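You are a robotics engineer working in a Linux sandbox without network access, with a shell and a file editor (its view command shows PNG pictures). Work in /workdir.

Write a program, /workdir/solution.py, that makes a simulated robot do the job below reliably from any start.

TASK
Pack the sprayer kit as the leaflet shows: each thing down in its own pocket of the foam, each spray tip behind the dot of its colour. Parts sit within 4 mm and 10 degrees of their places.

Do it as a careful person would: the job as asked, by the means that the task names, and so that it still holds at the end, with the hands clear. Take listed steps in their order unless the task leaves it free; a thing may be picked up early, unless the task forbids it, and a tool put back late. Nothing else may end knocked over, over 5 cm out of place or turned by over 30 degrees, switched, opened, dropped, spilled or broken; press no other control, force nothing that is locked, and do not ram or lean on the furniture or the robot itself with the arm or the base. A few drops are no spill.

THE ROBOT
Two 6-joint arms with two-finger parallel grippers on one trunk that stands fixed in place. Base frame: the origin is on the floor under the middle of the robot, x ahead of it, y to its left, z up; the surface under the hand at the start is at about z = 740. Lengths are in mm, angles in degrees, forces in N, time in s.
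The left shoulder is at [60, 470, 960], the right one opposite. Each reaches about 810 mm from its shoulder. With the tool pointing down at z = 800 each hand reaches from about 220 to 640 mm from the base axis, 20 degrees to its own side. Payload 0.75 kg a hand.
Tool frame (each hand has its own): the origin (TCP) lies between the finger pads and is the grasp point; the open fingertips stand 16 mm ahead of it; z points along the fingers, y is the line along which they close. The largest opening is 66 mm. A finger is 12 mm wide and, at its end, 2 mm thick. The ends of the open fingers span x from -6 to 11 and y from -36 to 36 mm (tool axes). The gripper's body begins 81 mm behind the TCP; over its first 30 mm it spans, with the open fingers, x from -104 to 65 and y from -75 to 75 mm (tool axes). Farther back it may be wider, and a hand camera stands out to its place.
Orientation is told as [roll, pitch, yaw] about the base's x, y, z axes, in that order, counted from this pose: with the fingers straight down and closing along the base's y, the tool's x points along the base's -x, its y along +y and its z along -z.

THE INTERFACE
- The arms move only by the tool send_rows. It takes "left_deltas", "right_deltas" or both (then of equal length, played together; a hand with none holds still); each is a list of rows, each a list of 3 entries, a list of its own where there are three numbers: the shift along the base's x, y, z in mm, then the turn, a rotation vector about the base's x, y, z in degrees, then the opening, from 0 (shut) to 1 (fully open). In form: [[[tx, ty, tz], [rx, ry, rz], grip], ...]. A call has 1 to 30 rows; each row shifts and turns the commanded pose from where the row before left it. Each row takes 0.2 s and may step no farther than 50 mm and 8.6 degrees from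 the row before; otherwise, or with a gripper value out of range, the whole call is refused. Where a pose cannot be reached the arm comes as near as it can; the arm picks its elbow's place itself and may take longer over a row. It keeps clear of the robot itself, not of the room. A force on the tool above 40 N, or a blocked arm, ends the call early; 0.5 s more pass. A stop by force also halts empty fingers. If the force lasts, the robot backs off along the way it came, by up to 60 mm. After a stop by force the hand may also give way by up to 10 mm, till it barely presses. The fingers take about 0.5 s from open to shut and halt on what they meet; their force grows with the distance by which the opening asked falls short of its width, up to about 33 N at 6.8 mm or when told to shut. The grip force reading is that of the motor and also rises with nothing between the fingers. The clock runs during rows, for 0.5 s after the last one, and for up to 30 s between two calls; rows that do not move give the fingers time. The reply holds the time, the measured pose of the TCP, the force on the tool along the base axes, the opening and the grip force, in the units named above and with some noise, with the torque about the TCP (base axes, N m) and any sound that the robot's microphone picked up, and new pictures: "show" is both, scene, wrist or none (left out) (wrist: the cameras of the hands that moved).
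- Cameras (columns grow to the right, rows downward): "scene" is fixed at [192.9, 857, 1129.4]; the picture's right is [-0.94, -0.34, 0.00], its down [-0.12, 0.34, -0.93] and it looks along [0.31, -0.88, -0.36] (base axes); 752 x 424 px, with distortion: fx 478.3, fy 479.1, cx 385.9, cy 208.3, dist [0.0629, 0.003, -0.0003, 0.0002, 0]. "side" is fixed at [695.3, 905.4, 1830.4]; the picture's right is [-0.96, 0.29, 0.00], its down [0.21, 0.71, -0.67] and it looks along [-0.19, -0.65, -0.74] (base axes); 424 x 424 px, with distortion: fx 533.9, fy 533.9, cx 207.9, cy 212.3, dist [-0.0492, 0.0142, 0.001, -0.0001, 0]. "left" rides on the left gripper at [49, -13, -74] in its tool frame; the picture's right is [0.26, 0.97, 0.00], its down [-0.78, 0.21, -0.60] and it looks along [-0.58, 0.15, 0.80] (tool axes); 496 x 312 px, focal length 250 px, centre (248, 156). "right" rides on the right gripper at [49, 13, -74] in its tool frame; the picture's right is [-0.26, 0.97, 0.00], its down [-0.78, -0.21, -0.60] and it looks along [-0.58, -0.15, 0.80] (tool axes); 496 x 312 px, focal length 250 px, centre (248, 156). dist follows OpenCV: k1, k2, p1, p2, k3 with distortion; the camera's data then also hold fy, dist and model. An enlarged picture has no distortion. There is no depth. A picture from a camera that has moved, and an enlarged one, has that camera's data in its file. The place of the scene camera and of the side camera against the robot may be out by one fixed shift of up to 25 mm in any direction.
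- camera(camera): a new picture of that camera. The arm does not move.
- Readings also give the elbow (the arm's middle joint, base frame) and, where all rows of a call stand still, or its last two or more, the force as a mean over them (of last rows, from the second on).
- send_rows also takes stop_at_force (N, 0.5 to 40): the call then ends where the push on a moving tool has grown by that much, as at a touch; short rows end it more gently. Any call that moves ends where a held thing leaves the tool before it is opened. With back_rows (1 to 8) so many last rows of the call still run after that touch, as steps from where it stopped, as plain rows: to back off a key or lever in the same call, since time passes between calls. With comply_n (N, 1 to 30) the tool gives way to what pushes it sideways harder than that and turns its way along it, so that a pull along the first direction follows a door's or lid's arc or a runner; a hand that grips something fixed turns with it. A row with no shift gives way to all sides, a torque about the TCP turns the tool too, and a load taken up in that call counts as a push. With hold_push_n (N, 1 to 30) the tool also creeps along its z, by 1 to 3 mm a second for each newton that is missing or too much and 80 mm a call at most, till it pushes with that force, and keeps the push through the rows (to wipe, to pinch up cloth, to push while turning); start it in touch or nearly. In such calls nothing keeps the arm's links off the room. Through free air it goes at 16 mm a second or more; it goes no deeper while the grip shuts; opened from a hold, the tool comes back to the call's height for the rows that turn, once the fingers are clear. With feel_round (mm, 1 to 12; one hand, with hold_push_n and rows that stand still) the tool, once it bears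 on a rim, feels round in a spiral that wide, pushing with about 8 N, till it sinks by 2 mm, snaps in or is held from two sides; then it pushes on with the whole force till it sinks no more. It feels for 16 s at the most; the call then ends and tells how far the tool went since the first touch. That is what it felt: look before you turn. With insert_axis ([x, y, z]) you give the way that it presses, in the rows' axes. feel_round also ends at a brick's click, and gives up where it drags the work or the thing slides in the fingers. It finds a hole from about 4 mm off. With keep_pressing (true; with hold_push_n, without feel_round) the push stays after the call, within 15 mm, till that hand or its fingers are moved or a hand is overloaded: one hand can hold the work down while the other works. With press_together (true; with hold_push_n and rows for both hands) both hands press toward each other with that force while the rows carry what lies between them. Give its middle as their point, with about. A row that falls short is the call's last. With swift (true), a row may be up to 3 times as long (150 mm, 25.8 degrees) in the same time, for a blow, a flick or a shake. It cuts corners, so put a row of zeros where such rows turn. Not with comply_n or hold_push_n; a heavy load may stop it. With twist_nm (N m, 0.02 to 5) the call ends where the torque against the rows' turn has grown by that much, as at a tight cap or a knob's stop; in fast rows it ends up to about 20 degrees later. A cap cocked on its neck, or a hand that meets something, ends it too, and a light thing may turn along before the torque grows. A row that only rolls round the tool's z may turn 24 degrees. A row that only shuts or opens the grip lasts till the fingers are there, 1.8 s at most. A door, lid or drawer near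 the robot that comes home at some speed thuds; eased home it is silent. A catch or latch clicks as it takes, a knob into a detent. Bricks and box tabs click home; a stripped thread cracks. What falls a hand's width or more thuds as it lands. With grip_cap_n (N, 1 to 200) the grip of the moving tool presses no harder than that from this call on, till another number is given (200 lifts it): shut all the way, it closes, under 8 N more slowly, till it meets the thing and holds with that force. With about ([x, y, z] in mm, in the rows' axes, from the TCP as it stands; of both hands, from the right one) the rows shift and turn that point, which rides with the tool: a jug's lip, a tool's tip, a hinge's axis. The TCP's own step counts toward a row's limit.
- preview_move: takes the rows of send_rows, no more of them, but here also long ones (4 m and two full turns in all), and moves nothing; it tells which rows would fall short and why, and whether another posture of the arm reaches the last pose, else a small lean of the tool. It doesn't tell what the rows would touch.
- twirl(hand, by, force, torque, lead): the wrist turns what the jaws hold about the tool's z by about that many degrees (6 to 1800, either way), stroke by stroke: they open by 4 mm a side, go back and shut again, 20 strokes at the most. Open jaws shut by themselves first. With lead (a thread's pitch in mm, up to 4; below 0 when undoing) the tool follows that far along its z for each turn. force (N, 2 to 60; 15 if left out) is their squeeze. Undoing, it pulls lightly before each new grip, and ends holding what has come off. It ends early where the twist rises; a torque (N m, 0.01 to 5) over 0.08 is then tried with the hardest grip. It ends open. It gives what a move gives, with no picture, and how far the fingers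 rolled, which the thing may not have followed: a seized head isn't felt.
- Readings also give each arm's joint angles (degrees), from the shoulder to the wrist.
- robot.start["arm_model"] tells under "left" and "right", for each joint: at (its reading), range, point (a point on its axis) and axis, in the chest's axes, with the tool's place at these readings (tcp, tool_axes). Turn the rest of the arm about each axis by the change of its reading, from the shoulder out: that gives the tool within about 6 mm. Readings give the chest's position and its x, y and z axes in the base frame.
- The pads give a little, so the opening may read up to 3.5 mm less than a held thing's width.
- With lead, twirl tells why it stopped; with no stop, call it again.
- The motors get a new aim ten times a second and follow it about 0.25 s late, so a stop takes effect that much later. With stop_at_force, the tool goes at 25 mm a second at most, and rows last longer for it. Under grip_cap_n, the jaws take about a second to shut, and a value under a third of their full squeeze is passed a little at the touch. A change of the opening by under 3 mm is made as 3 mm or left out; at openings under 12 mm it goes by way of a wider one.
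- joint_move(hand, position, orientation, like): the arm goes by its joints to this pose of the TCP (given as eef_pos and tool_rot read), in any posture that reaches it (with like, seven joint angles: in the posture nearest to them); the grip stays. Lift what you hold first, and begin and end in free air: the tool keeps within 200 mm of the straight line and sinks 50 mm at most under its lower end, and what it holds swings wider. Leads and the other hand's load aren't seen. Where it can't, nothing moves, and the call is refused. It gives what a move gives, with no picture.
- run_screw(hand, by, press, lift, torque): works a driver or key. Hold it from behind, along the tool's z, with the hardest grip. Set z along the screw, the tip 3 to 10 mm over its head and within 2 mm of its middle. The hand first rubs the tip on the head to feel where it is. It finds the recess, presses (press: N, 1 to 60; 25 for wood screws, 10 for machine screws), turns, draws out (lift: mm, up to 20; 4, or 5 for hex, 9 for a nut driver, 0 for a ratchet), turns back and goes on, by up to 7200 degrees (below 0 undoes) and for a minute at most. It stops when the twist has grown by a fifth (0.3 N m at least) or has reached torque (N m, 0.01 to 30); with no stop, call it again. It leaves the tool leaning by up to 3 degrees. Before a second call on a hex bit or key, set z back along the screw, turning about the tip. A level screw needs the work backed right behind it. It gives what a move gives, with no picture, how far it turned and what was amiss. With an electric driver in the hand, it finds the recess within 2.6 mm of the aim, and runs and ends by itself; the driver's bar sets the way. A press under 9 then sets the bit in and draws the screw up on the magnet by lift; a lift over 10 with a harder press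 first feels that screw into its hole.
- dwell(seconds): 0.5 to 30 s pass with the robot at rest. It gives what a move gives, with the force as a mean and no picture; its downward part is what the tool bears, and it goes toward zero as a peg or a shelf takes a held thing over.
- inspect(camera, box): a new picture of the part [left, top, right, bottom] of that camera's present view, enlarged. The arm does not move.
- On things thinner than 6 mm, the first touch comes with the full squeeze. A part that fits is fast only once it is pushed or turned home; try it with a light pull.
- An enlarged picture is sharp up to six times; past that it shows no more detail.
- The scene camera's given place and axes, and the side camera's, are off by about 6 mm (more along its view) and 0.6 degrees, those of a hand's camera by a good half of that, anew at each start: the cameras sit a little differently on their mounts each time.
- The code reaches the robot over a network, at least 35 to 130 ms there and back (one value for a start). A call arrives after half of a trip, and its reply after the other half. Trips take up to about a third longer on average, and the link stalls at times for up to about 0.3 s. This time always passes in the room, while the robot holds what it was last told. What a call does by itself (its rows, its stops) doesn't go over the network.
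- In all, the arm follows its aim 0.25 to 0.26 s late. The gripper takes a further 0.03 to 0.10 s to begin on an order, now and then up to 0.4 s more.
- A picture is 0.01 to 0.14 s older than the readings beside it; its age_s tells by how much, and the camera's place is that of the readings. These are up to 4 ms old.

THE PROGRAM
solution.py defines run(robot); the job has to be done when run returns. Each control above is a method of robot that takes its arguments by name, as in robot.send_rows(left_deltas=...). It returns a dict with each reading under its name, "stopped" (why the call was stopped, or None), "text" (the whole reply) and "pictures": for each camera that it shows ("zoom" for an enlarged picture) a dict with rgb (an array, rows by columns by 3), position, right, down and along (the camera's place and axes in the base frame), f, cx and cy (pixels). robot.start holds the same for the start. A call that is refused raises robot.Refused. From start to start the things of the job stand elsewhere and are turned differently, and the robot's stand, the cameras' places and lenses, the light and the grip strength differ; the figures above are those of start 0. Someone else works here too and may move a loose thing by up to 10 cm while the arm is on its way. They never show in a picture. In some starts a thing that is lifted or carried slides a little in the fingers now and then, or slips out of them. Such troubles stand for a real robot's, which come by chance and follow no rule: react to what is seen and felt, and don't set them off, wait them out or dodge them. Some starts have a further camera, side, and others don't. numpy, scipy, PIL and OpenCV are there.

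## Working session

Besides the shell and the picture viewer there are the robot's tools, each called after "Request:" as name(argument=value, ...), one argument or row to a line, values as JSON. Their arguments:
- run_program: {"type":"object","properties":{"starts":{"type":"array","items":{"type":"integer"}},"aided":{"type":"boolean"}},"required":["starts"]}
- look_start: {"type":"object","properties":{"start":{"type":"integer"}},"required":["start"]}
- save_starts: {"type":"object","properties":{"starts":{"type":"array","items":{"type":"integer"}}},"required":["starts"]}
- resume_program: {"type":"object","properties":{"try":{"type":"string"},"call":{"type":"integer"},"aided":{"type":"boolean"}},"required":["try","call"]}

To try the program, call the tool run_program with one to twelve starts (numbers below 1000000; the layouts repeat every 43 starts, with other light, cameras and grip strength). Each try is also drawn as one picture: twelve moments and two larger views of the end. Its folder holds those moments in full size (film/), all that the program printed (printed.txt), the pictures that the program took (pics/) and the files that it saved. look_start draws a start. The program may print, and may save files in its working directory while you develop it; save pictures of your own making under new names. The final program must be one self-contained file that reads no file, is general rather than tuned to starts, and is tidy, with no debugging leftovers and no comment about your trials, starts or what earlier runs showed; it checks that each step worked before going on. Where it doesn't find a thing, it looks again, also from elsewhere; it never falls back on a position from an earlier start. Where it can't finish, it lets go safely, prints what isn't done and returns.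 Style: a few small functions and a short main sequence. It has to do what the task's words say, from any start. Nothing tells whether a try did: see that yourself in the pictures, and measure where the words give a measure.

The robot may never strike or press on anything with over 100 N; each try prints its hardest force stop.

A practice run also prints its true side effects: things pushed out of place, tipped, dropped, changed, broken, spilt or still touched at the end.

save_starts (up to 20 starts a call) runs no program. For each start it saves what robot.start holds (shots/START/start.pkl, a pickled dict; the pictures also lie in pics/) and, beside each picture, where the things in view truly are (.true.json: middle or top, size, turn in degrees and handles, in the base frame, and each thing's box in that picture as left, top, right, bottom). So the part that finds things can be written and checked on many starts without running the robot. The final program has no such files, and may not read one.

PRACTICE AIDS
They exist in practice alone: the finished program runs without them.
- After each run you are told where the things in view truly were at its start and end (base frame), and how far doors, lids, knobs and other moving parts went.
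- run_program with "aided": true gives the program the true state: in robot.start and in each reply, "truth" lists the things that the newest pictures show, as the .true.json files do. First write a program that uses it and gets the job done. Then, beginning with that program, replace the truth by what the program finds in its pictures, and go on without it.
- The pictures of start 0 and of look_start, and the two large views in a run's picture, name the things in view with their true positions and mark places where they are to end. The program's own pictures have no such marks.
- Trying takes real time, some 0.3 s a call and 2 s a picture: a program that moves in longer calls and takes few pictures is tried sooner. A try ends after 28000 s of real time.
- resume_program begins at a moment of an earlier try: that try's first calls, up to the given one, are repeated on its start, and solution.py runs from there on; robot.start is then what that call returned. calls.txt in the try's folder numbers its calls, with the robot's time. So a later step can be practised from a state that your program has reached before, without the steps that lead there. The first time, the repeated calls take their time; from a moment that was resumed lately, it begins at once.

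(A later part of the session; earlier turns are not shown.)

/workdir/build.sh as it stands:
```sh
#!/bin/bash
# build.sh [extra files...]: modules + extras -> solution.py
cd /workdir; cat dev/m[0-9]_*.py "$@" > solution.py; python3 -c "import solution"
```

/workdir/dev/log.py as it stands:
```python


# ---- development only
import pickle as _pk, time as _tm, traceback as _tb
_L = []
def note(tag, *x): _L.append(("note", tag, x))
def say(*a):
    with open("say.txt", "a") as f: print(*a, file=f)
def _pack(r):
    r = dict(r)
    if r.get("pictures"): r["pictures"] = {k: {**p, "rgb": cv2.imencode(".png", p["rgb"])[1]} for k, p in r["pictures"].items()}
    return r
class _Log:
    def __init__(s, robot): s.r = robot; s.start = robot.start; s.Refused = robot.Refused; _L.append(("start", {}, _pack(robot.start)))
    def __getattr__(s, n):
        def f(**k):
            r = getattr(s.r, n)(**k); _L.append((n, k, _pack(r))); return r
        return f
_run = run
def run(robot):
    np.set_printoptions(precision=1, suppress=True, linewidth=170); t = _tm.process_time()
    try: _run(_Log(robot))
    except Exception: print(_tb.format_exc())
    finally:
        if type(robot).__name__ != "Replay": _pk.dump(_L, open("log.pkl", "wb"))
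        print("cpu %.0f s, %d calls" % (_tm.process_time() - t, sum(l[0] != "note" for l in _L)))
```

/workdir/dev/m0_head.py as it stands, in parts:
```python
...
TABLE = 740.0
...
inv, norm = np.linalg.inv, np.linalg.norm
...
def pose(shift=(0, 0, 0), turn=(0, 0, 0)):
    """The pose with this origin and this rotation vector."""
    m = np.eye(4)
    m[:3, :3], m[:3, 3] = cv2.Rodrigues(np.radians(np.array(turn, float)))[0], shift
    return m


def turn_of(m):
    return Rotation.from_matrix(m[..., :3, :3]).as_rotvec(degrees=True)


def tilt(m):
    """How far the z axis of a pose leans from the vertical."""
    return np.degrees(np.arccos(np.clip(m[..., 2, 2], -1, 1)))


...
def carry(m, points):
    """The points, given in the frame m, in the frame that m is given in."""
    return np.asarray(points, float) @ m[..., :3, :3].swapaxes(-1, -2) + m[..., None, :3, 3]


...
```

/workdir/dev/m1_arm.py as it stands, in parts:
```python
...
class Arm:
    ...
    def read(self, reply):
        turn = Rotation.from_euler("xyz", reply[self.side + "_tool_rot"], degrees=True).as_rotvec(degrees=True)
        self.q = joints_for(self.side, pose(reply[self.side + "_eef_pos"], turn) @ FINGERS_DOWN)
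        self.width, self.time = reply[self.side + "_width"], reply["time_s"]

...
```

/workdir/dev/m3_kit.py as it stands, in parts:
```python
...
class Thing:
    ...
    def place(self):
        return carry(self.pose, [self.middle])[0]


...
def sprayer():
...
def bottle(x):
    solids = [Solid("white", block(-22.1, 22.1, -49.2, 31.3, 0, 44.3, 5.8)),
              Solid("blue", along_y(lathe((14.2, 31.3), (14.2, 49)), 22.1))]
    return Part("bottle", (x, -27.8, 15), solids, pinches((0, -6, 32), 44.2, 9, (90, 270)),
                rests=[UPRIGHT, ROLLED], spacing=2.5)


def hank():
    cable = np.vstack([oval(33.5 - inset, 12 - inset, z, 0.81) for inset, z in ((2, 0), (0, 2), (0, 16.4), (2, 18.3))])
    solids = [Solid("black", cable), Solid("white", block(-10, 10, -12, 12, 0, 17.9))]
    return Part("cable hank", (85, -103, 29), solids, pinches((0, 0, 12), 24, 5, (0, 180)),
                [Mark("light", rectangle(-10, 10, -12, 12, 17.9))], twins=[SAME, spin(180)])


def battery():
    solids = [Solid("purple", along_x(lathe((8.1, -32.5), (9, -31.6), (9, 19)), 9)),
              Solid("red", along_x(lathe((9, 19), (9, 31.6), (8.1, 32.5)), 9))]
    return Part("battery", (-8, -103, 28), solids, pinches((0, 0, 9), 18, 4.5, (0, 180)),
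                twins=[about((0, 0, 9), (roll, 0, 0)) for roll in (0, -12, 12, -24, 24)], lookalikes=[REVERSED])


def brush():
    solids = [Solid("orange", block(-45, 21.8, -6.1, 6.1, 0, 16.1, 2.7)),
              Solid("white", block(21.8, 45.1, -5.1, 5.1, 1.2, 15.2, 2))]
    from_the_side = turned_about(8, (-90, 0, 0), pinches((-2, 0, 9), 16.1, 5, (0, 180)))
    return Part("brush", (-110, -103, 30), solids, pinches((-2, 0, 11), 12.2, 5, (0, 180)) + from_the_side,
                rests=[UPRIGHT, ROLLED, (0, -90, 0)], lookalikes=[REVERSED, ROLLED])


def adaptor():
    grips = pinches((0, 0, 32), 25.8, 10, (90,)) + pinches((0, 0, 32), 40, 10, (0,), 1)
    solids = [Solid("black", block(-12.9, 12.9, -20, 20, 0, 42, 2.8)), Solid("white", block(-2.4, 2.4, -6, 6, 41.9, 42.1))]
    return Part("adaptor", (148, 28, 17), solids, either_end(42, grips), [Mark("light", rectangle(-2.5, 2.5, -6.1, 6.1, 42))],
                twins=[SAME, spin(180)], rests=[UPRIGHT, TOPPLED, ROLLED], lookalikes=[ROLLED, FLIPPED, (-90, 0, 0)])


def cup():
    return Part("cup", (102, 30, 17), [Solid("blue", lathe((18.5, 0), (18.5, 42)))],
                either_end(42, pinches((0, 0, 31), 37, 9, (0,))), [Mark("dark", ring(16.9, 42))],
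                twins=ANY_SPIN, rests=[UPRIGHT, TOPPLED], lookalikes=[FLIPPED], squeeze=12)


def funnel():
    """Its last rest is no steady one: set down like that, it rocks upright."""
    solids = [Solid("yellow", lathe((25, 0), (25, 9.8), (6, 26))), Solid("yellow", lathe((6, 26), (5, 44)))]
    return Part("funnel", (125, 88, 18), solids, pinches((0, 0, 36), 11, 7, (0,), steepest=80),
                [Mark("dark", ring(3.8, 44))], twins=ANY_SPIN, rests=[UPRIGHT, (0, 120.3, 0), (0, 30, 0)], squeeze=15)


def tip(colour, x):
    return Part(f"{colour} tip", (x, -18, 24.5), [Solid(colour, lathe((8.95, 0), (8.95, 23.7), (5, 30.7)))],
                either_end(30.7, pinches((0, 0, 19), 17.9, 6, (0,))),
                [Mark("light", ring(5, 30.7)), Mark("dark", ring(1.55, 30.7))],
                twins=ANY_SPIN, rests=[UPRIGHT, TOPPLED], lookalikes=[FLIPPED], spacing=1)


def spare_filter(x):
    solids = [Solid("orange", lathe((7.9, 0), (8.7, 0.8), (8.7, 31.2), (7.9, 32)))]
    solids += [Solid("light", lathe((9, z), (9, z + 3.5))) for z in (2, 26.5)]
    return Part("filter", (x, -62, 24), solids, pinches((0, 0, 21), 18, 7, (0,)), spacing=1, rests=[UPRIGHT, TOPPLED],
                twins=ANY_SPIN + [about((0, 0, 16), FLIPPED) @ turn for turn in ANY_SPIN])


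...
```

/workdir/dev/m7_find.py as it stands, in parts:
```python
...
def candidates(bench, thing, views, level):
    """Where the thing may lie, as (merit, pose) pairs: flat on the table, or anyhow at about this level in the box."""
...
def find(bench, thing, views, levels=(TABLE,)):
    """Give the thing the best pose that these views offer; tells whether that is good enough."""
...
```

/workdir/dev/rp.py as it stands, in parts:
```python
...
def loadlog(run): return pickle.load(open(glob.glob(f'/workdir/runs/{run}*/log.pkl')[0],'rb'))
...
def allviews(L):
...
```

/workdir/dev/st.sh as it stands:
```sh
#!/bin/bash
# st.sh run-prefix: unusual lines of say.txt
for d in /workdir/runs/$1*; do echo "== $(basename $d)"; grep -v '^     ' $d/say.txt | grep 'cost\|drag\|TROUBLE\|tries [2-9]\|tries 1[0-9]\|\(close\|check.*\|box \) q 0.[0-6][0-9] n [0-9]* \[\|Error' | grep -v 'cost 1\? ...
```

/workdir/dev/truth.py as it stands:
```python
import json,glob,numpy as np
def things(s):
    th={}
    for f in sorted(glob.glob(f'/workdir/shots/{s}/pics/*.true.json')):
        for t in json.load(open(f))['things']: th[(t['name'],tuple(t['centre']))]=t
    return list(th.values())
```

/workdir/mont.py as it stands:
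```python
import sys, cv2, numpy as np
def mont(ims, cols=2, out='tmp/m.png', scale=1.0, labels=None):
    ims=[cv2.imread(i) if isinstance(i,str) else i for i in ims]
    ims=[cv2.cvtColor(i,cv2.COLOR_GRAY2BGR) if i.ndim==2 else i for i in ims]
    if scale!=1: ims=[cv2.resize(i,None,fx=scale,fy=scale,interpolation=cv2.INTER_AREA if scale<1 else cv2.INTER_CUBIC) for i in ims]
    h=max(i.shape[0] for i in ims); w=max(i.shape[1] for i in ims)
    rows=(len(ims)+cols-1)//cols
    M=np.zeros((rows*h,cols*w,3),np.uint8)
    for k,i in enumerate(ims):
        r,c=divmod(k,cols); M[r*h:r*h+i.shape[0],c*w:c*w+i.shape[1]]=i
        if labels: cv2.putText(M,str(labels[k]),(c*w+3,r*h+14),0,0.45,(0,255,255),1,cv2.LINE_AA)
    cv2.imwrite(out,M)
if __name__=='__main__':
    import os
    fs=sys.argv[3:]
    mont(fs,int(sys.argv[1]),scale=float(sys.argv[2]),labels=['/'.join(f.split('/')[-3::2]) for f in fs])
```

```bash
cd /workdir && cat > tmp/f3.py <<'EOF'
"initial find on logged surveys vs truth"
exec(open('/workdir/dev/rp.py').read())
from truth import things
def say(*a):
    global LAST; LAST=a
for run in sys.argv[1:]:
    s=int(run.split('start')[1])%43
    L=loadlog(run); b,V=allviews(L)
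    ical=[i for i,l in enumerate(L) if l[0]=='note' and l[1]=='cal'][0]
    sv=[v for v in V if v.i<ical][:24]
    T=things(s); t0=time.process_time()
    b.parts=[sprayer(), bottle(-12), bottle(50), hank(), battery(), brush(), adaptor(), cup(), funnel(),tip('grey',154),tip('green',124),tip('red',94), spare_filter(105), spare_filter(145)]
    print('==',run,len(sv))
    for p in [b.board]+sorted(b.parts,key=lambda p:-p.radius):
        ok=find(b,p,sv)
        if not ok: print('%-11s NOT FOUND'%p.name,LAST[2],LAST[4]); continue
        key=p.name.split()[-1]
        c=[t for t in T if key in t['name']]
        if key=='tip': c=[t for t in c if p.name.split()[0] in t['name']] or c
        tt=min(c,key=lambda t:norm(np.array(t['centre'][:2])-p.place[:2]))
        yaw=np.degrees(np.arctan2(p.pose[1,0],p.pose[0,0])); dy=(yaw-tt['yaw']+180)%360-180
        bad=norm((p.place-tt['centre'])[:2])>6 or abs(tt['tilt']-tilt(p.pose))>20 or (key in('sprayer','bottle','battery','brush') and abs(dy)>10) or float(LAST[2])<0.4
        if bad or os.environ.get('ALL'): print('%-11s'%p.name,'err',(p.place-tt['centre']).round(1),'tilt',tt['tilt'],'%.0f'%tilt(p.pose),'dyaw %.0f'%dy,LAST[4],'<<<' if bad else '')
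    print('cpu %.0f'%(time.process_time()-t0),flush=True)
EOF
(ALL=1 python3 tmp/f3.py 027_start8 > tmp/o1.txt 2>&1 &  ALL=1 python3 tmp/f3.py 024_start15 > tmp/o2.txt 2>&1; wait); cat tmp/o1.txt tmp/o2.txt
```

```text
== 027_start8 24
board       err [-2. -4. -2.] tilt 0 0 dyaw 179 [0.95, 0.95, 0.21, 0.21, 0.1, 0.1] 
sprayer     err [ 7.1 -6.1  0.2] tilt 3 3 dyaw -1 [0.65, 0.03, 0.02, 0.01, 0.01, 0.0] <<<
bottle      err [ 5.4 -5.7  0.2] tilt 0 0 dyaw -0 [0.88, 0.77, 0.17, 0.14, 0.09, 0.09] <<<
bottle      err [ 5.4 -4.   0.2] tilt 0 0 dyaw -1 [0.79, 0.15, 0.09, 0.09, 0.07, 0.07] <<<
brush       err [ 8.5 -3.2  0.1] tilt 0 0 dyaw -1 [0.66, 0.38, 0.33, 0.21, 0.13, 0.1] <<<
cable hank  err [ 7.1 -4.7  0.1] tilt 0 0 dyaw 180 [0.69, 0.69, 0.08, 0.08, 0.07, 0.07] <<<
battery     err [-4.5 -3.7 -0. ] tilt 0 0 dyaw -0 [0.78, 0.53, 0.02, 0.01, 0.0, 0.0] 
funnel      err [-4.1 -6.8  0. ] tilt 0 0 dyaw -101 [0.92, 0.92, 0.26, 0.25, 0.24, 0.08] <<<
adaptor     err [-3.2 -4.8  0. ] tilt 0 0 dyaw 178 [0.73, 0.73, 0.39, 0.37, 0.27, 0.25] 
cup         err [-1.4 -6.7  0. ] tilt 0 0 dyaw -68 [0.66, 0.66, 0.15, 0.11, 0.07, 0.07] <<<
filter      err [-4.6 -4.   0. ] tilt 0 0 dyaw 14 [0.72, 0.72, 0.39, 0.39, 0.19, 0.19] <<<
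filter      err [ 5.2 -2.8  0. ] tilt 90 90 dyaw -91 [0.39, 0.39, 0.22, 0.22, 0.19, 0.19] <<<
grey tip    err [-0.8 -5.4  0.3] tilt 0 0 dyaw 89 [0.38, 0.37, 0.24, 0.19, 0.11, 0.1] <<<
green tip   err [-2.1 -6.5  0.3] tilt 0 0 dyaw -91 [0.5, 0.5, 0.49, 0.49, 0.13, 0.13] <<<
red tip     err [-1.8 -5.2  0.4] tilt 0 0 dyaw 124 [0.62, 0.62, 0.62, 0.62, 0.61, 0.6] 
cpu 69
== 024_start15 24
board       err [ 4.4  3.  -2. ] tilt 0 0 dyaw 0 [0.93, 0.93, 0.22, 0.22, 0.1, 0.1] 
sprayer     err [4.5 3.2 0.2] tilt 3 3 dyaw -0 [0.6, 0.01, 0.01, 0.01, 0.01, 0.0] 
bottle      err [3.8 3.2 0.1] tilt 0 0 dyaw -0 [0.93, 0.91, 0.22, 0.2, 0.05, 0.05] 
bottle      err [4.2 3.2 0.2] tilt 0 0 dyaw -0 [0.91, 0.2, 0.06, 0.06, 0.05, 0.05] 
brush       err [3.2 3.2 0.1] tilt 0 0 dyaw -0 [0.74, 0.55, 0.35, 0.27, 0.07, 0.07] 
cable hank  err [4.4 2.7 0.1] tilt 0 0 dyaw -179 [0.65, 0.65, 0.09, 0.09, 0.05, 0.05] 
battery     err [ 3.7  2.3 -0. ] tilt 0 0 dyaw -0 [0.73, 0.52, 0.05, 0.03, 0.0, 0.0] 
funnel      err [4.6 2.6 0. ] tilt 0 0 dyaw 151 [0.84, 0.84, 0.31, 0.23, 0.17, 0.13] 
adaptor     err [4.2 2.9 0. ] tilt 0 0 dyaw 180 [0.85, 0.85, 0.2, 0.19, 0.13, 0.12] 
cup         err [4.8 2.  0. ] tilt 0 0 dyaw -16 [0.64, 0.63, 0.13, 0.12, 0.09, 0.09] 
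filter      err [4.9 2.2 0. ] tilt 0 0 dyaw 35 [0.81, 0.8, 0.69, 0.69, 0.57, 0.57] 
filter      err [ 4.3  3.2 -0. ] tilt 90 90 dyaw 100 [0.57, 0.57, 0.28, 0.28, 0.22, 0.22] 
grey tip    err [4.3 2.8 0.4] tilt 0 0 dyaw 151 [0.48, 0.47, 0.17, 0.15, 0.15, 0.13] 
green tip   err [3.6 2.1 0.4] tilt 0 0 dyaw 131 [0.55, 0.55, 0.55, 0.55, 0.54, 0.54] 
red tip     err [3.9 2.6 0.4] tilt 0 0 dyaw -144 [0.62, 0.62, 0.61, 0.61, 0.61, 0.61] 
cpu 68
```

```bash
cd /workdir && python3 - <<'EOF'
s=open('tmp/f3.py').read()
s=s.replace("    print('==',run,len(sv))","    tb=[t for t in T if 'box' in t['name'] or 'case' in t['name']][0]; G=pose((*tb['centre'][:2],TABLE),(0,0,tb['yaw']))@inv(b.box.pose)\n    if abs(turn_of(G)[2])>90: G=pose((*tb['centre'][:2],TABLE),(0,0,tb['yaw']+180))@inv(b.box.pose)\n    print('==',run,len(sv),turn_of(G)[2].round(1))")
s=s.replace("p.place","carry(G,[p.place])[0]")
open('tmp/f3.py','w').write(s)
EOF
python3 -c "
import sys; sys.path.insert(0,'dev')
from truth import things
for t in things(3): print(t['name'],t['centre'],t['yaw'],t['tilt'])
"
(python3 tmp/f3.py 027_start17 027_start18 027_start9 026_start12 026_start16 026_start1 022_start6 > tmp/o1.txt 2>&1 &  python3 tmp/f3.py 024_start4 023_start10 023_start7 022_start5 020_start13 020_start2 019_start3 > tmp/o2.txt 2>&1; wait); cat tmp/o1.txt tmp/o2.txt
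```

```text
kit box [407.0, -79.0, 772.0] -85.0 0
cordless sprayer [521.0, 282.0, 764.0] -93.0 3
refill bottle [414.0, 244.0, 762.0] -92.0 0
refill bottle [352.0, 170.0, 762.0] -92.0 0
cleaning brush [301.0, 354.0, 748.0] -105.0 0
spare battery [604.0, -331.0, 749.0] -97.0 0
banded cable hank [311.0, 227.0, 749.0] -178.0 0
small funnel [584.0, -537.0, 762.0] -6.0 0
dosing cup [495.0, -404.0, 761.0] -37.0 0
charging adaptor [423.0, -475.0, 761.0] 108.0 0
spray tip [414.0, -363.0, 755.0] -117.0 0
spray tip [581.0, -441.0, 755.0] 126.0 0
spray tip [458.0, -313.0, 755.0] 3.0 0
spare filter [245.0, -490.0, 749.0] -91.0 90
spare filter [509.0, -558.0, 756.0] -175.0 0
kitting board [319.0, -429.0, 746.0] -90.0 0
== 027_start17 24 0.2
cpu 63
== 027_start18 24 1.7
cpu 71
== 027_start9 24 0.4
brush       err [-2.2  1.5  0.1] tilt 0 0 dyaw 1 [0.31, 0.19, 0.19, 0.17, 0.14, 0.11] <<<
grey tip    err [2.1 0.8 0.3] tilt 0 0 dyaw 71 [0.39, 0.38, 0.37, 0.35, 0.33, 0.33] <<<
cpu 73
== 026_start12 24 -0.5
cpu 74
== 026_start16 24 -0.8
filter      err [-3.4  1.5  0. ] tilt 0 0 dyaw 68 [0.37, 0.37, 0.37, 0.36, 0.18, 0.18] <<<
cpu 73
== 026_start1 24 -0.4
green tip   err [-0.4 -0.6  0.4] tilt 0 0 dyaw 166 [0.31, 0.31, 0.3, 0.3, 0.19, 0.19] <<<
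cpu 74
== 022_start6 24 -0.6
grey tip    err [-1.3  0.4  0.4] tilt 0 0 dyaw 11 [0.34, 0.34, 0.12, 0.12, 0.11, 0.07] <<<
cpu 75
== 024_start4 24 -0.0
cpu 63
== 023_start10 24 -0.1
cpu 72
== 023_start7 24 -0.1
cpu 73
== 022_start5 24 0.1
cpu 73
Traceback (most recent call last):
  File "/workdir/tmp/f3.py", line 9, in <module>
    ical=[i for i,l in enumerate(L) if l[0]=='note' and l[1]=='cal'][0]
         ~~~~~~~~~~~~~~~~~~~~~~~~~~~~~~~~~~~~~~~~~~~~~~~~~~~~~~~~~~~^^^
IndexError: list index out of range
```

```bash
cd /workdir && python3 - <<'EOF'
s=open('tmp/f3.py').read()
s=s.replace("        ok=find(b,p,sv)\n","        F=list(candidates(b,p,sv,TABLE)); m,p.pose=max(F,key=lambda f:f[0]); ok=True; LAST=[0,0,m,0,np.sort([f[0] for f in F])[::-1][:4]]\n        far=max([0]+[f[0] for f in F if norm(carry(f[1],[p.middle])[0]-p.place)>15]); oth=max([0]+[f[0] for f in F if norm(carry(f[1],[p.middle])[0]-p.place)<=15 and abs(tilt(f[1])-tilt(p.pose))>30])\n        if max(far,oth)>0.6*m: print(p.name,'best %.2f far %.2f other rest %.2f'%(m,far,oth))\n")
open('tmp/f4.py','w').write(s)
EOF
nohup python3 tmp/f4.py 027_start17 027_start18 027_start9 026_start12 026_start16 026_start1 022_start6 024_start4 023_start10 023_start7 022_start5 027_start8 024_start15 > tmp/o1.txt 2>&1 &
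./build.sh dev/log.py
```

```text
(no output)
```

Request:
run_program(
  starts=[9,3,8],
  aided=true,
)

```text
start 9: the program ran to its end; ended at 2464 s after 1606 calls; force stops 0; side effects: none; picture: runs/028_start9/film.png
truly, at the start (base frame, mm): kit box middle [445.0, -2.0, 772.0], turned -89.0 degrees; cordless sprayer middle [523.0, 355.0, 764.0], turned -89.0 degrees; refill bottle middle [471.0, 301.0, 762.0], turned -92.0 degrees; refill bottle middle [344.0, 275.0, 762.0], turned -55.0 degrees; cleaning brush middle [339.0, 485.0, 748.0], turned -44.0 degrees; spare battery middle [412.0, -460.0, 749.0], turned 89.0 degrees; banded cable hank middle [268.0, 60.0, 749.0], turned 101.0 degrees; small funnel middle [482.0, -414.0, 762.0], turned 86.0 degrees; dosing cup middle [581.0, -248.0, 761.0], turned -166.0 degrees; charging adaptor middle [598.0, -322.0, 761.0], turned -67.0 degrees; spray tip middle [511.0, -277.0, 755.0], turned -80.0 degrees; spray tip middle [566.0, -449.0, 755.0], turned -125.0 degrees; spray tip middle [477.0, -218.0, 755.0], turned -63.0 degrees; spare filter middle [515.0, -349.0, 756.0], turned 137.0 degrees; spare filter middle [315.0, -335.0, 764.0], turned 152.0 degrees; kitting board middle [328.0, -310.0, 746.0], turned -90.0 degrees
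truly, at the end (base frame, mm): kit box middle [448.0, 15.0, 772.0], turned -84.0 degrees; cordless sprayer middle [465.0, 66.0, 777.0], turned -84.0 degrees; refill bottle middle [424.0, -38.0, 777.0], turned -84.0 degrees; refill bottle middle [420.0, 23.0, 777.0], turned -84.0 degrees; cleaning brush middle [334.0, 114.0, 778.0], turned -85.0 degrees; spare battery middle [345.0, 13.0, 777.0], turned -84.0 degrees; banded cable hank middle [355.0, -80.0, 778.0], turned -84.0 degrees; small funnel middle [547.0, -101.0, 780.0], turned -139.0 degrees; dosing cup middle [489.0, -83.0, 778.0], turned -26.0 degrees; charging adaptor middle [491.0, -129.0, 778.0], turned -84.0 degrees; spray tip middle [440.0, -80.0, 780.0], turned 55.0 degrees; spray tip middle [441.0, -110.0, 780.0], turned 57.0 degrees; spare filter middle [400.0, -135.0, 780.0], turned -29.0 degrees; spare filter middle [396.0, -96.0, 780.0], turned 106.0 degrees; kitting board middle [328.0, -310.0, 746.0], turned -90.0 degrees
Not done: not known to lie in its pocket: grey tip
cpu 233 s, 1607 calls

start 3: the program ran to its end; ended at 1807 s after 1111 calls; force stops 0; side effects: none; picture: runs/028_start3/film.png
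truly, at the start (base frame, mm): kit box middle [407.0, -79.0, 772.0], turned -85.0 degrees; cordless sprayer middle [521.0, 282.0, 764.0], turned -93.0 degrees; refill bottle middle [414.0, 244.0, 762.0], turned -92.0 degrees; refill bottle middle [352.0, 170.0, 762.0], turned -92.0 degrees; cleaning brush middle [301.0, 354.0, 748.0], turned -105.0 degrees; spare battery middle [604.0, -331.0, 749.0], turned -97.0 degrees; banded cable hank middle [311.0, 227.0, 749.0], turned -178.0 degrees; small funnel middle [584.0, -537.0, 762.0], turned -6.0 degrees; dosing cup middle [495.0, -404.0, 761.0], turned -37.0 degrees; charging adaptor middle [423.0, -475.0, 761.0], turned 108.0 degrees; spray tip middle [414.0, -363.0, 755.0], turned -117.0 degrees; spray tip middle [581.0, -441.0, 755.0], turned 126.0 degrees; spray tip middle [458.0, -313.0, 755.0], turned 3.0 degrees; spare filter middle [245.0, -490.0, 749.0], turned -91.0 degrees; spare filter middle [509.0, -558.0, 756.0], turned -175.0 degrees; kitting board middle [319.0, -429.0, 746.0], turned -90.0 degrees
truly, at the end (base frame, mm): kit box middle [405.0, -82.0, 772.0], turned -85.0 degrees; cordless sprayer middle [422.0, -30.0, 777.0], turned -85.0 degrees; refill bottle middle [375.0, -72.0, 777.0], turned -86.0 degrees; refill bottle middle [382.0, -133.0, 777.0], turned -85.0 degrees; cleaning brush middle [292.0, 19.0, 778.0], turned -85.0 degrees; spare battery middle [302.0, -84.0, 777.0], turned -85.0 degrees; banded cable hank middle [311.0, -175.0, 778.0], turned -85.0 degrees; small funnel middle [503.0, -198.0, 780.0], turned 50.0 degrees; dosing cup middle [445.0, -180.0, 778.0], turned 146.0 degrees; charging adaptor middle [445.0, -227.0, 778.0], turned 95.0 degrees; spray tip middle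 [396.0, -176.0, 780.0], turned 80.0 degrees; spray tip middle [399.0, -206.0, 780.0], turned 165.0 degrees; spray tip middle [400.0, -237.0, 780.0], turned -156.0 degrees; spare filter middle [356.0, -232.0, 780.0], turned -110.0 degrees; spare filter middle [353.0, -191.0, 780.0], turned -10.0 degrees; kitting board middle [320.0, -427.0, 746.0], turned -90.0 degrees
the cable hank does not go into its pocket
the filter needs a second look
Done: each part was seen to lie in its pocket.
cpu 168 s, 1112 calls

start 8: the program ran to its end; ended at 3361 s after 1660 calls; force stops 2, the hardest at 40 N; side effects: none; picture: runs/028_start8/film.png
truly, at the start (base frame, mm): kit box middle [389.0, 19.0, 772.0], turned 82.0 degrees; cordless sprayer middle [468.0, 355.0, 764.0], turned -90.0 degrees; refill bottle middle [414.0, 287.0, 762.0], turned -75.0 degrees; refill bottle middle [287.0, 280.0, 762.0], turned -92.0 degrees; cleaning brush middle [268.0, 492.0, 748.0], turned -62.0 degrees; spare battery middle [239.0, -523.0, 749.0], turned -170.0 degrees; banded cable hank middle [305.0, 387.0, 749.0], turned -86.0 degrees; small funnel middle [487.0, -493.0, 762.0], turned 12.0 degrees; dosing cup middle [539.0, -274.0, 761.0], turned -112.0 degrees; charging adaptor middle [375.0, -443.0, 761.0], turned 127.0 degrees; spray tip middle [400.0, -280.0, 755.0], turned -108.0 degrees; spray tip middle [522.0, -398.0, 755.0], turned -76.0 degrees; spray tip middle [421.0, -213.0, 755.0], turned -77.0 degrees; spare filter middle [310.0, -501.0, 756.0], turned 61.0 degrees; spare filter middle [202.0, -225.0, 749.0], turned -91.0 degrees; kitting board middle [278.0, -310.0, 746.0], turned -90.0 degrees
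truly, at the end (base frame, mm): kit box middle [399.0, 21.0, 772.0], turned 81.0 degrees; cordless sprayer middle [368.0, -26.0, 777.0], turned 81.0 degrees; refill bottle middle [424.0, 4.0, 777.0], turned 81.0 degrees; refill bottle middle [434.0, 65.0, 777.0], turned 81.0 degrees; cleaning brush middle [218.0, 35.0, 748.0], turned -92.0 degrees; spare battery middle [499.0, -4.0, 777.0], turned 81.0 degrees; banded cable hank middle [514.0, 88.0, 778.0], turned 81.0 degrees; small funnel middle [331.0, 158.0, 780.0], turned 160.0 degrees; dosing cup middle [386.0, 127.0, 778.0], turned -33.0 degrees; charging adaptor middle [394.0, 173.0, 778.0], turned -99.0 degrees; spray tip middle [432.0, 111.0, 780.0], turned -119.0 degrees; spray tip middle [437.0, 142.0, 780.0], turned 55.0 degrees; spray tip middle [442.0, 171.0, 780.0], turned -84.0 degrees; spare filter middle [477.0, 114.0, 780.0], turned -149.0 degrees; spare filter middle [482.0, 154.0, 780.0], turned 154.0 degrees; kitting board middle [278.0, -310.0, 746.0], turned -90.0 degrees
e is now the measured one
the right arm was stopped: it cannot get there
the right arm was stopped: it cannot get there
the right arm was stopped: it cannot get there
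the right arm was stopped: it cannot get there
the right arm was stopped: it cannot get there
the right arm was stopped: it cannot get there
the right arm was stopped: it cannot get there
the right arm was stopped: it cannot get there
something is in the way of the right hand
something is in the way of the right hand
something is in the way of the right hand
something is in the way of the right hand
something is in the way of the right hand
something is in the way of the right hand
something is in the way of the right hand
something is in the way of the right hand
something is in the way of the right hand
something is in the way of the right hand
something is in the way of the right hand
something is in the way of the right hand
something is in the way of the right hand
something is in the way of the right hand
something is in the way of the right hand
something is in the way of the right hand
the right arm was stopped: it cannot get there
something is in the way of the right hand
the right arm was stopped: stopped in row 23 (right hand): the force on the tool passed its limit at 40 N (the readings are from after the stop); the commanded pose is now the measured one
the right arm was stopped: it cannot get there
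something is in the way of the right hand
something is in the way of the right hand
the right arm was stopped: it cannot get there
something is in the way of the right hand
something is in the way of the right hand
something is in the way of the right hand
something is in the way of the right hand
something is in the way of the right hand
something is in the way of the right hand
something is in the way of the right hand
the right arm was stopped: it cannot get there
the right arm was stopped: stopped in row 3 (right hand): the force on the tool passed its limit at 40 N (the readings are from after the stop); the commanded pose is now the measured one
the left arm was stopped: it cannot get there
the right arm was stopped: it cannot get there
the right arm was stopped: it cannot get there
the left arm was stopped: it cannot get there
the left arm was stopped: it cannot get there
the right arm was stopped: it cannot get there
the left arm was stopped: it cannot get there
the left arm was stopped: it cannot get there
Not done: not known to lie in its pocket: brush
cpu 282 s, 1661 calls
```

```bash
cd /workdir; cat tmp/o1.txt; dev/st.sh 028 | cut -c1-140 | head -150
```

```text
== 027_start17 24 0.2
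bottle best 0.88 far 0.85 other rest 0.00
adaptor best 0.87 far 0.03 other rest 0.62
filter best 0.82 far 0.64 other rest 0.16
cpu 75
== 027_start18 24 1.7
bottle best 0.67 far 0.54 other rest 0.00
adaptor best 0.62 far 0.40 other rest 0.00
filter best 0.75 far 0.69 other rest 0.09
cpu 73
== 027_start9 24 0.4
bottle best 0.85 far 0.80 other rest 0.00
brush best 0.31 far 0.19 other rest 0.14
brush       err [-2.2  1.5  0.1] tilt 0 0 dyaw 1 [0.31 0.19 0.19 0.17] <<<
filter best 0.67 far 0.64 other rest 0.07
grey tip best 0.39 far 0.37 other rest 0.10
grey tip    err [2.1 0.8 0.3] tilt 0 0 dyaw 71 [0.39 0.38 0.37 0.35] <<<
cpu 77
== 026_start12 24 -0.5
bottle best 0.94 far 0.87 other rest 0.00
brush best 0.77 far 0.22 other rest 0.55
adaptor best 0.81 far 0.02 other rest 0.65
filter best 0.89 far 0.80 other rest 0.13
cpu 61
== 026_start16 24 -0.8
bottle best 0.89 far 0.83 other rest 0.00
brush best 0.74 far 0.10 other rest 0.50
adaptor best 0.80 far 0.15 other rest 0.64
filter best 0.50 far 0.37 other rest 0.14
filter      err [-3.4  1.5  0. ] tilt 0 0 dyaw 68 [0.37 0.37 0.37 0.36] <<<
cpu 55
== 026_start1 24 -0.4
bottle best 0.86 far 0.74 other rest 0.00
filter best 0.66 far 0.65 other rest 0.16
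grey tip best 0.53 far 0.43 other rest 0.11
green tip   err [-0.4 -0.6  0.4] tilt 0 0 dyaw 166 [0.31 0.31 0.3  0.3 ] <<<
cpu 59
== 022_start6 24 -0.6
bottle best 0.82 far 0.77 other rest 0.00
filter best 0.58 far 0.51 other rest 0.17
grey tip    err [-1.3  0.4  0.4] tilt 0 0 dyaw 11 [0.34 0.34 0.12 0.12] <<<
cpu 59
== 024_start4 24 -0.0
bottle best 0.96 far 0.92 other rest 0.00
brush best 0.75 far 0.16 other rest 0.56
adaptor best 0.81 far 0.18 other rest 0.59
filter best 0.71 far 0.70 other rest 0.29
cpu 60
== 023_start10 24 -0.1
bottle best 0.91 far 0.76 other rest 0.00
brush best 0.74 far 0.13 other rest 0.54
adaptor best 0.82 far 0.20 other rest 0.64
filter best 0.65 far 0.61 other rest 0.09
cpu 72
== 023_start7 24 -0.1
bottle best 0.83 far 0.76 other rest 0.00
adaptor best 0.69 far 0.32 other rest 0.51
filter best 0.65 far 0.55 other rest 0.07
cpu 63
== 022_start5 24 0.1
bottle best 0.91 far 0.86 other rest 0.00
adaptor best 0.74 far 0.02 other rest 0.50
filter best 0.64 far 0.52 other rest 0.06
grey tip best 0.49 far 0.30 other rest 0.00
cpu 59
== 027_start8 24 1.2
bottle best 0.88 far 0.77 other rest 0.00
filter      err [ 7.8 -1.7  0. ] tilt 90 90 dyaw -91 [0.39 0.39 0.22 0.22] <<<
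grey tip best 0.38 far 0.24 other rest 0.00
grey tip    err [1.5 0.1 0.3] tilt 0 0 dyaw 89 [0.38 0.37 0.24 0.19] <<<
cpu 64
== 024_start15 24 -0.4
bottle best 0.93 far 0.91 other rest 0.00
brush best 0.74 far 0.07 other rest 0.55
filter best 0.81 far 0.57 other rest 0.12
cpu 66
== 028_start3
  tries 99
TROUBLE the cable hank does not go into its pocket 
  tries 4 spare 2.7
battery right cost 54 total 54 lean 31 
  tries 2 spare 0.0
TROUBLE the filter needs a second look 
  tries 4 spare 5.0
  box  q 0.67 n 205 [ 0.  -0.2 -0.   0.1 -0.2 -0.1 -0.2]
== 028_start8
TROUBLE the right arm was stopped: stopped in row 8 (right hand): the held thing left the tool; the commanded pose is no
TROUBLE the right arm was stopped: stopped in row 7 (right hand): the held thing left the tool; the commanded pose is no
battery right cost 50 total 50 lean 37 
TROUBLE the right arm was stopped: it cannot get there 
TROUBLE the right arm was stopped: it cannot get there 
TROUBLE the right arm was stopped: it cannot get there 
TROUBLE the right arm was stopped: it cannot get there 
brush right cost 30 total 30 lean 4 
TROUBLE the right arm was stopped: it cannot get there 
brush right cost 49 total 49 lean 9 
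TROUBLE the right arm was stopped: it cannot get there 
brush right cost 52 total 52 lean 11 
TROUBLE the right arm was stopped: it cannot get there 
brush right cost 47 total 47 lean 7 
TROUBLE the right arm was stopped: it cannot get there 
TROUBLE something is in the way of the right hand 
TROUBLE something is in the way of the right hand 
TROUBLE something is in the way of the right hand 
TROUBLE something is in the way of the right hand 
TROUBLE something is in the way of the right hand 
TROUBLE something is in the way of the right hand 
TROUBLE something is in the way of the right hand 
TROUBLE something is in the way of the right hand 
TROUBLE something is in the way of the right hand 
TROUBLE something is in the way of the right hand 
TROUBLE something is in the way of the right hand 
TROUBLE something is in the way of the right hand 
TROUBLE something is in the way of the right hand 
TROUBLE something is in the way of the right hand 
TROUBLE something is in the way of the right hand 
TROUBLE something is in the way of the right hand 
TROUBLE the right arm was stopped: it cannot get there 
  tries 2 spare 0.0
TROUBLE something is in the way of the right hand 
TROUBLE something is in the way of the right hand 
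TROUBLE something is in the way of the right hand 
TROUBLE the right arm was stopped: it cannot get there 
  tries 2 spare 5.0
filter right cost 8 total 65 lean 41 ('stop', array([378.,  44., 777.]), 0)
TROUBLE something is in the way of the right hand 
filter right cost 10 total 68 lean 41 ('stop', array([374.,  44., 777.]), 0)
TROUBLE something is in the way of the right hand 
filter right cost 8 total 65 lean 41 ('stop', array([360.,  -2., 777.]), 0)
TROUBLE something is in the way of the right hand 
filter right cost 12 total 69 lean 42 ('stop', array([376.,  68., 777.]), 0)
TROUBLE something is in the way of the right hand 
filter right cost 9 total 66 lean 41 ('stop', array([360.,   4., 777.]), 0)
TROUBLE something is in the way of the right hand 
filter right cost 9 total 67 lean 41 ('stop', array([366.,   4., 777.]), 0)
TROUBLE something is in the way of the right hand 
filter right cost 8 total 66 lean 41 ('stop', array([364., 114., 777.]), 0)
TROUBLE something is in the way of the right hand 
filter right cost 12 total 69 lean 42 ('stop', array([368., 136., 777.]), 0)
TROUBLE the right arm was stopped: stopped in row 3 (right hand): the force on the tool passed its limit at 40 N (the re
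TROUBLE the left arm was stopped: it cannot get there 
brush right cost 43 total 43 lean 1 
TROUBLE the right arm was stopped: it cannot get there 
brush right cost 34 total 34 lean 16 
TROUBLE the right arm was stopped: it cannot get there 
TROUBLE the left arm was stopped: it cannot get there 
TROUBLE the left arm was stopped: it cannot get there 
brush right cost 53 total 53 lean 9 
TROUBLE the right arm was stopped: it cannot get there 
TROUBLE the left arm was stopped: it cannot get there 
TROUBLE the left arm was stopped: it cannot get there 
filter right cost 10 total 68 lean 47 ('stop', array([338., 122., 777.]), 0)
== 028_start9
  tries 3 spare 5.0
cable hank right cost 620 total inf lean 15 
drag [40.  0.  0.] left cost 2 [  -2.5 -132.5   65.5]
  tries 2 spare 2.7
  tries 2 spare 5.0
grey tip right cost 9286 total inf lean 25 
grey tip right cost 9286 total inf lean 25 
  box  q 0.69 n 151 [ 0.1  0.3 -0.   0.1 -0.   0.   0.1]
```

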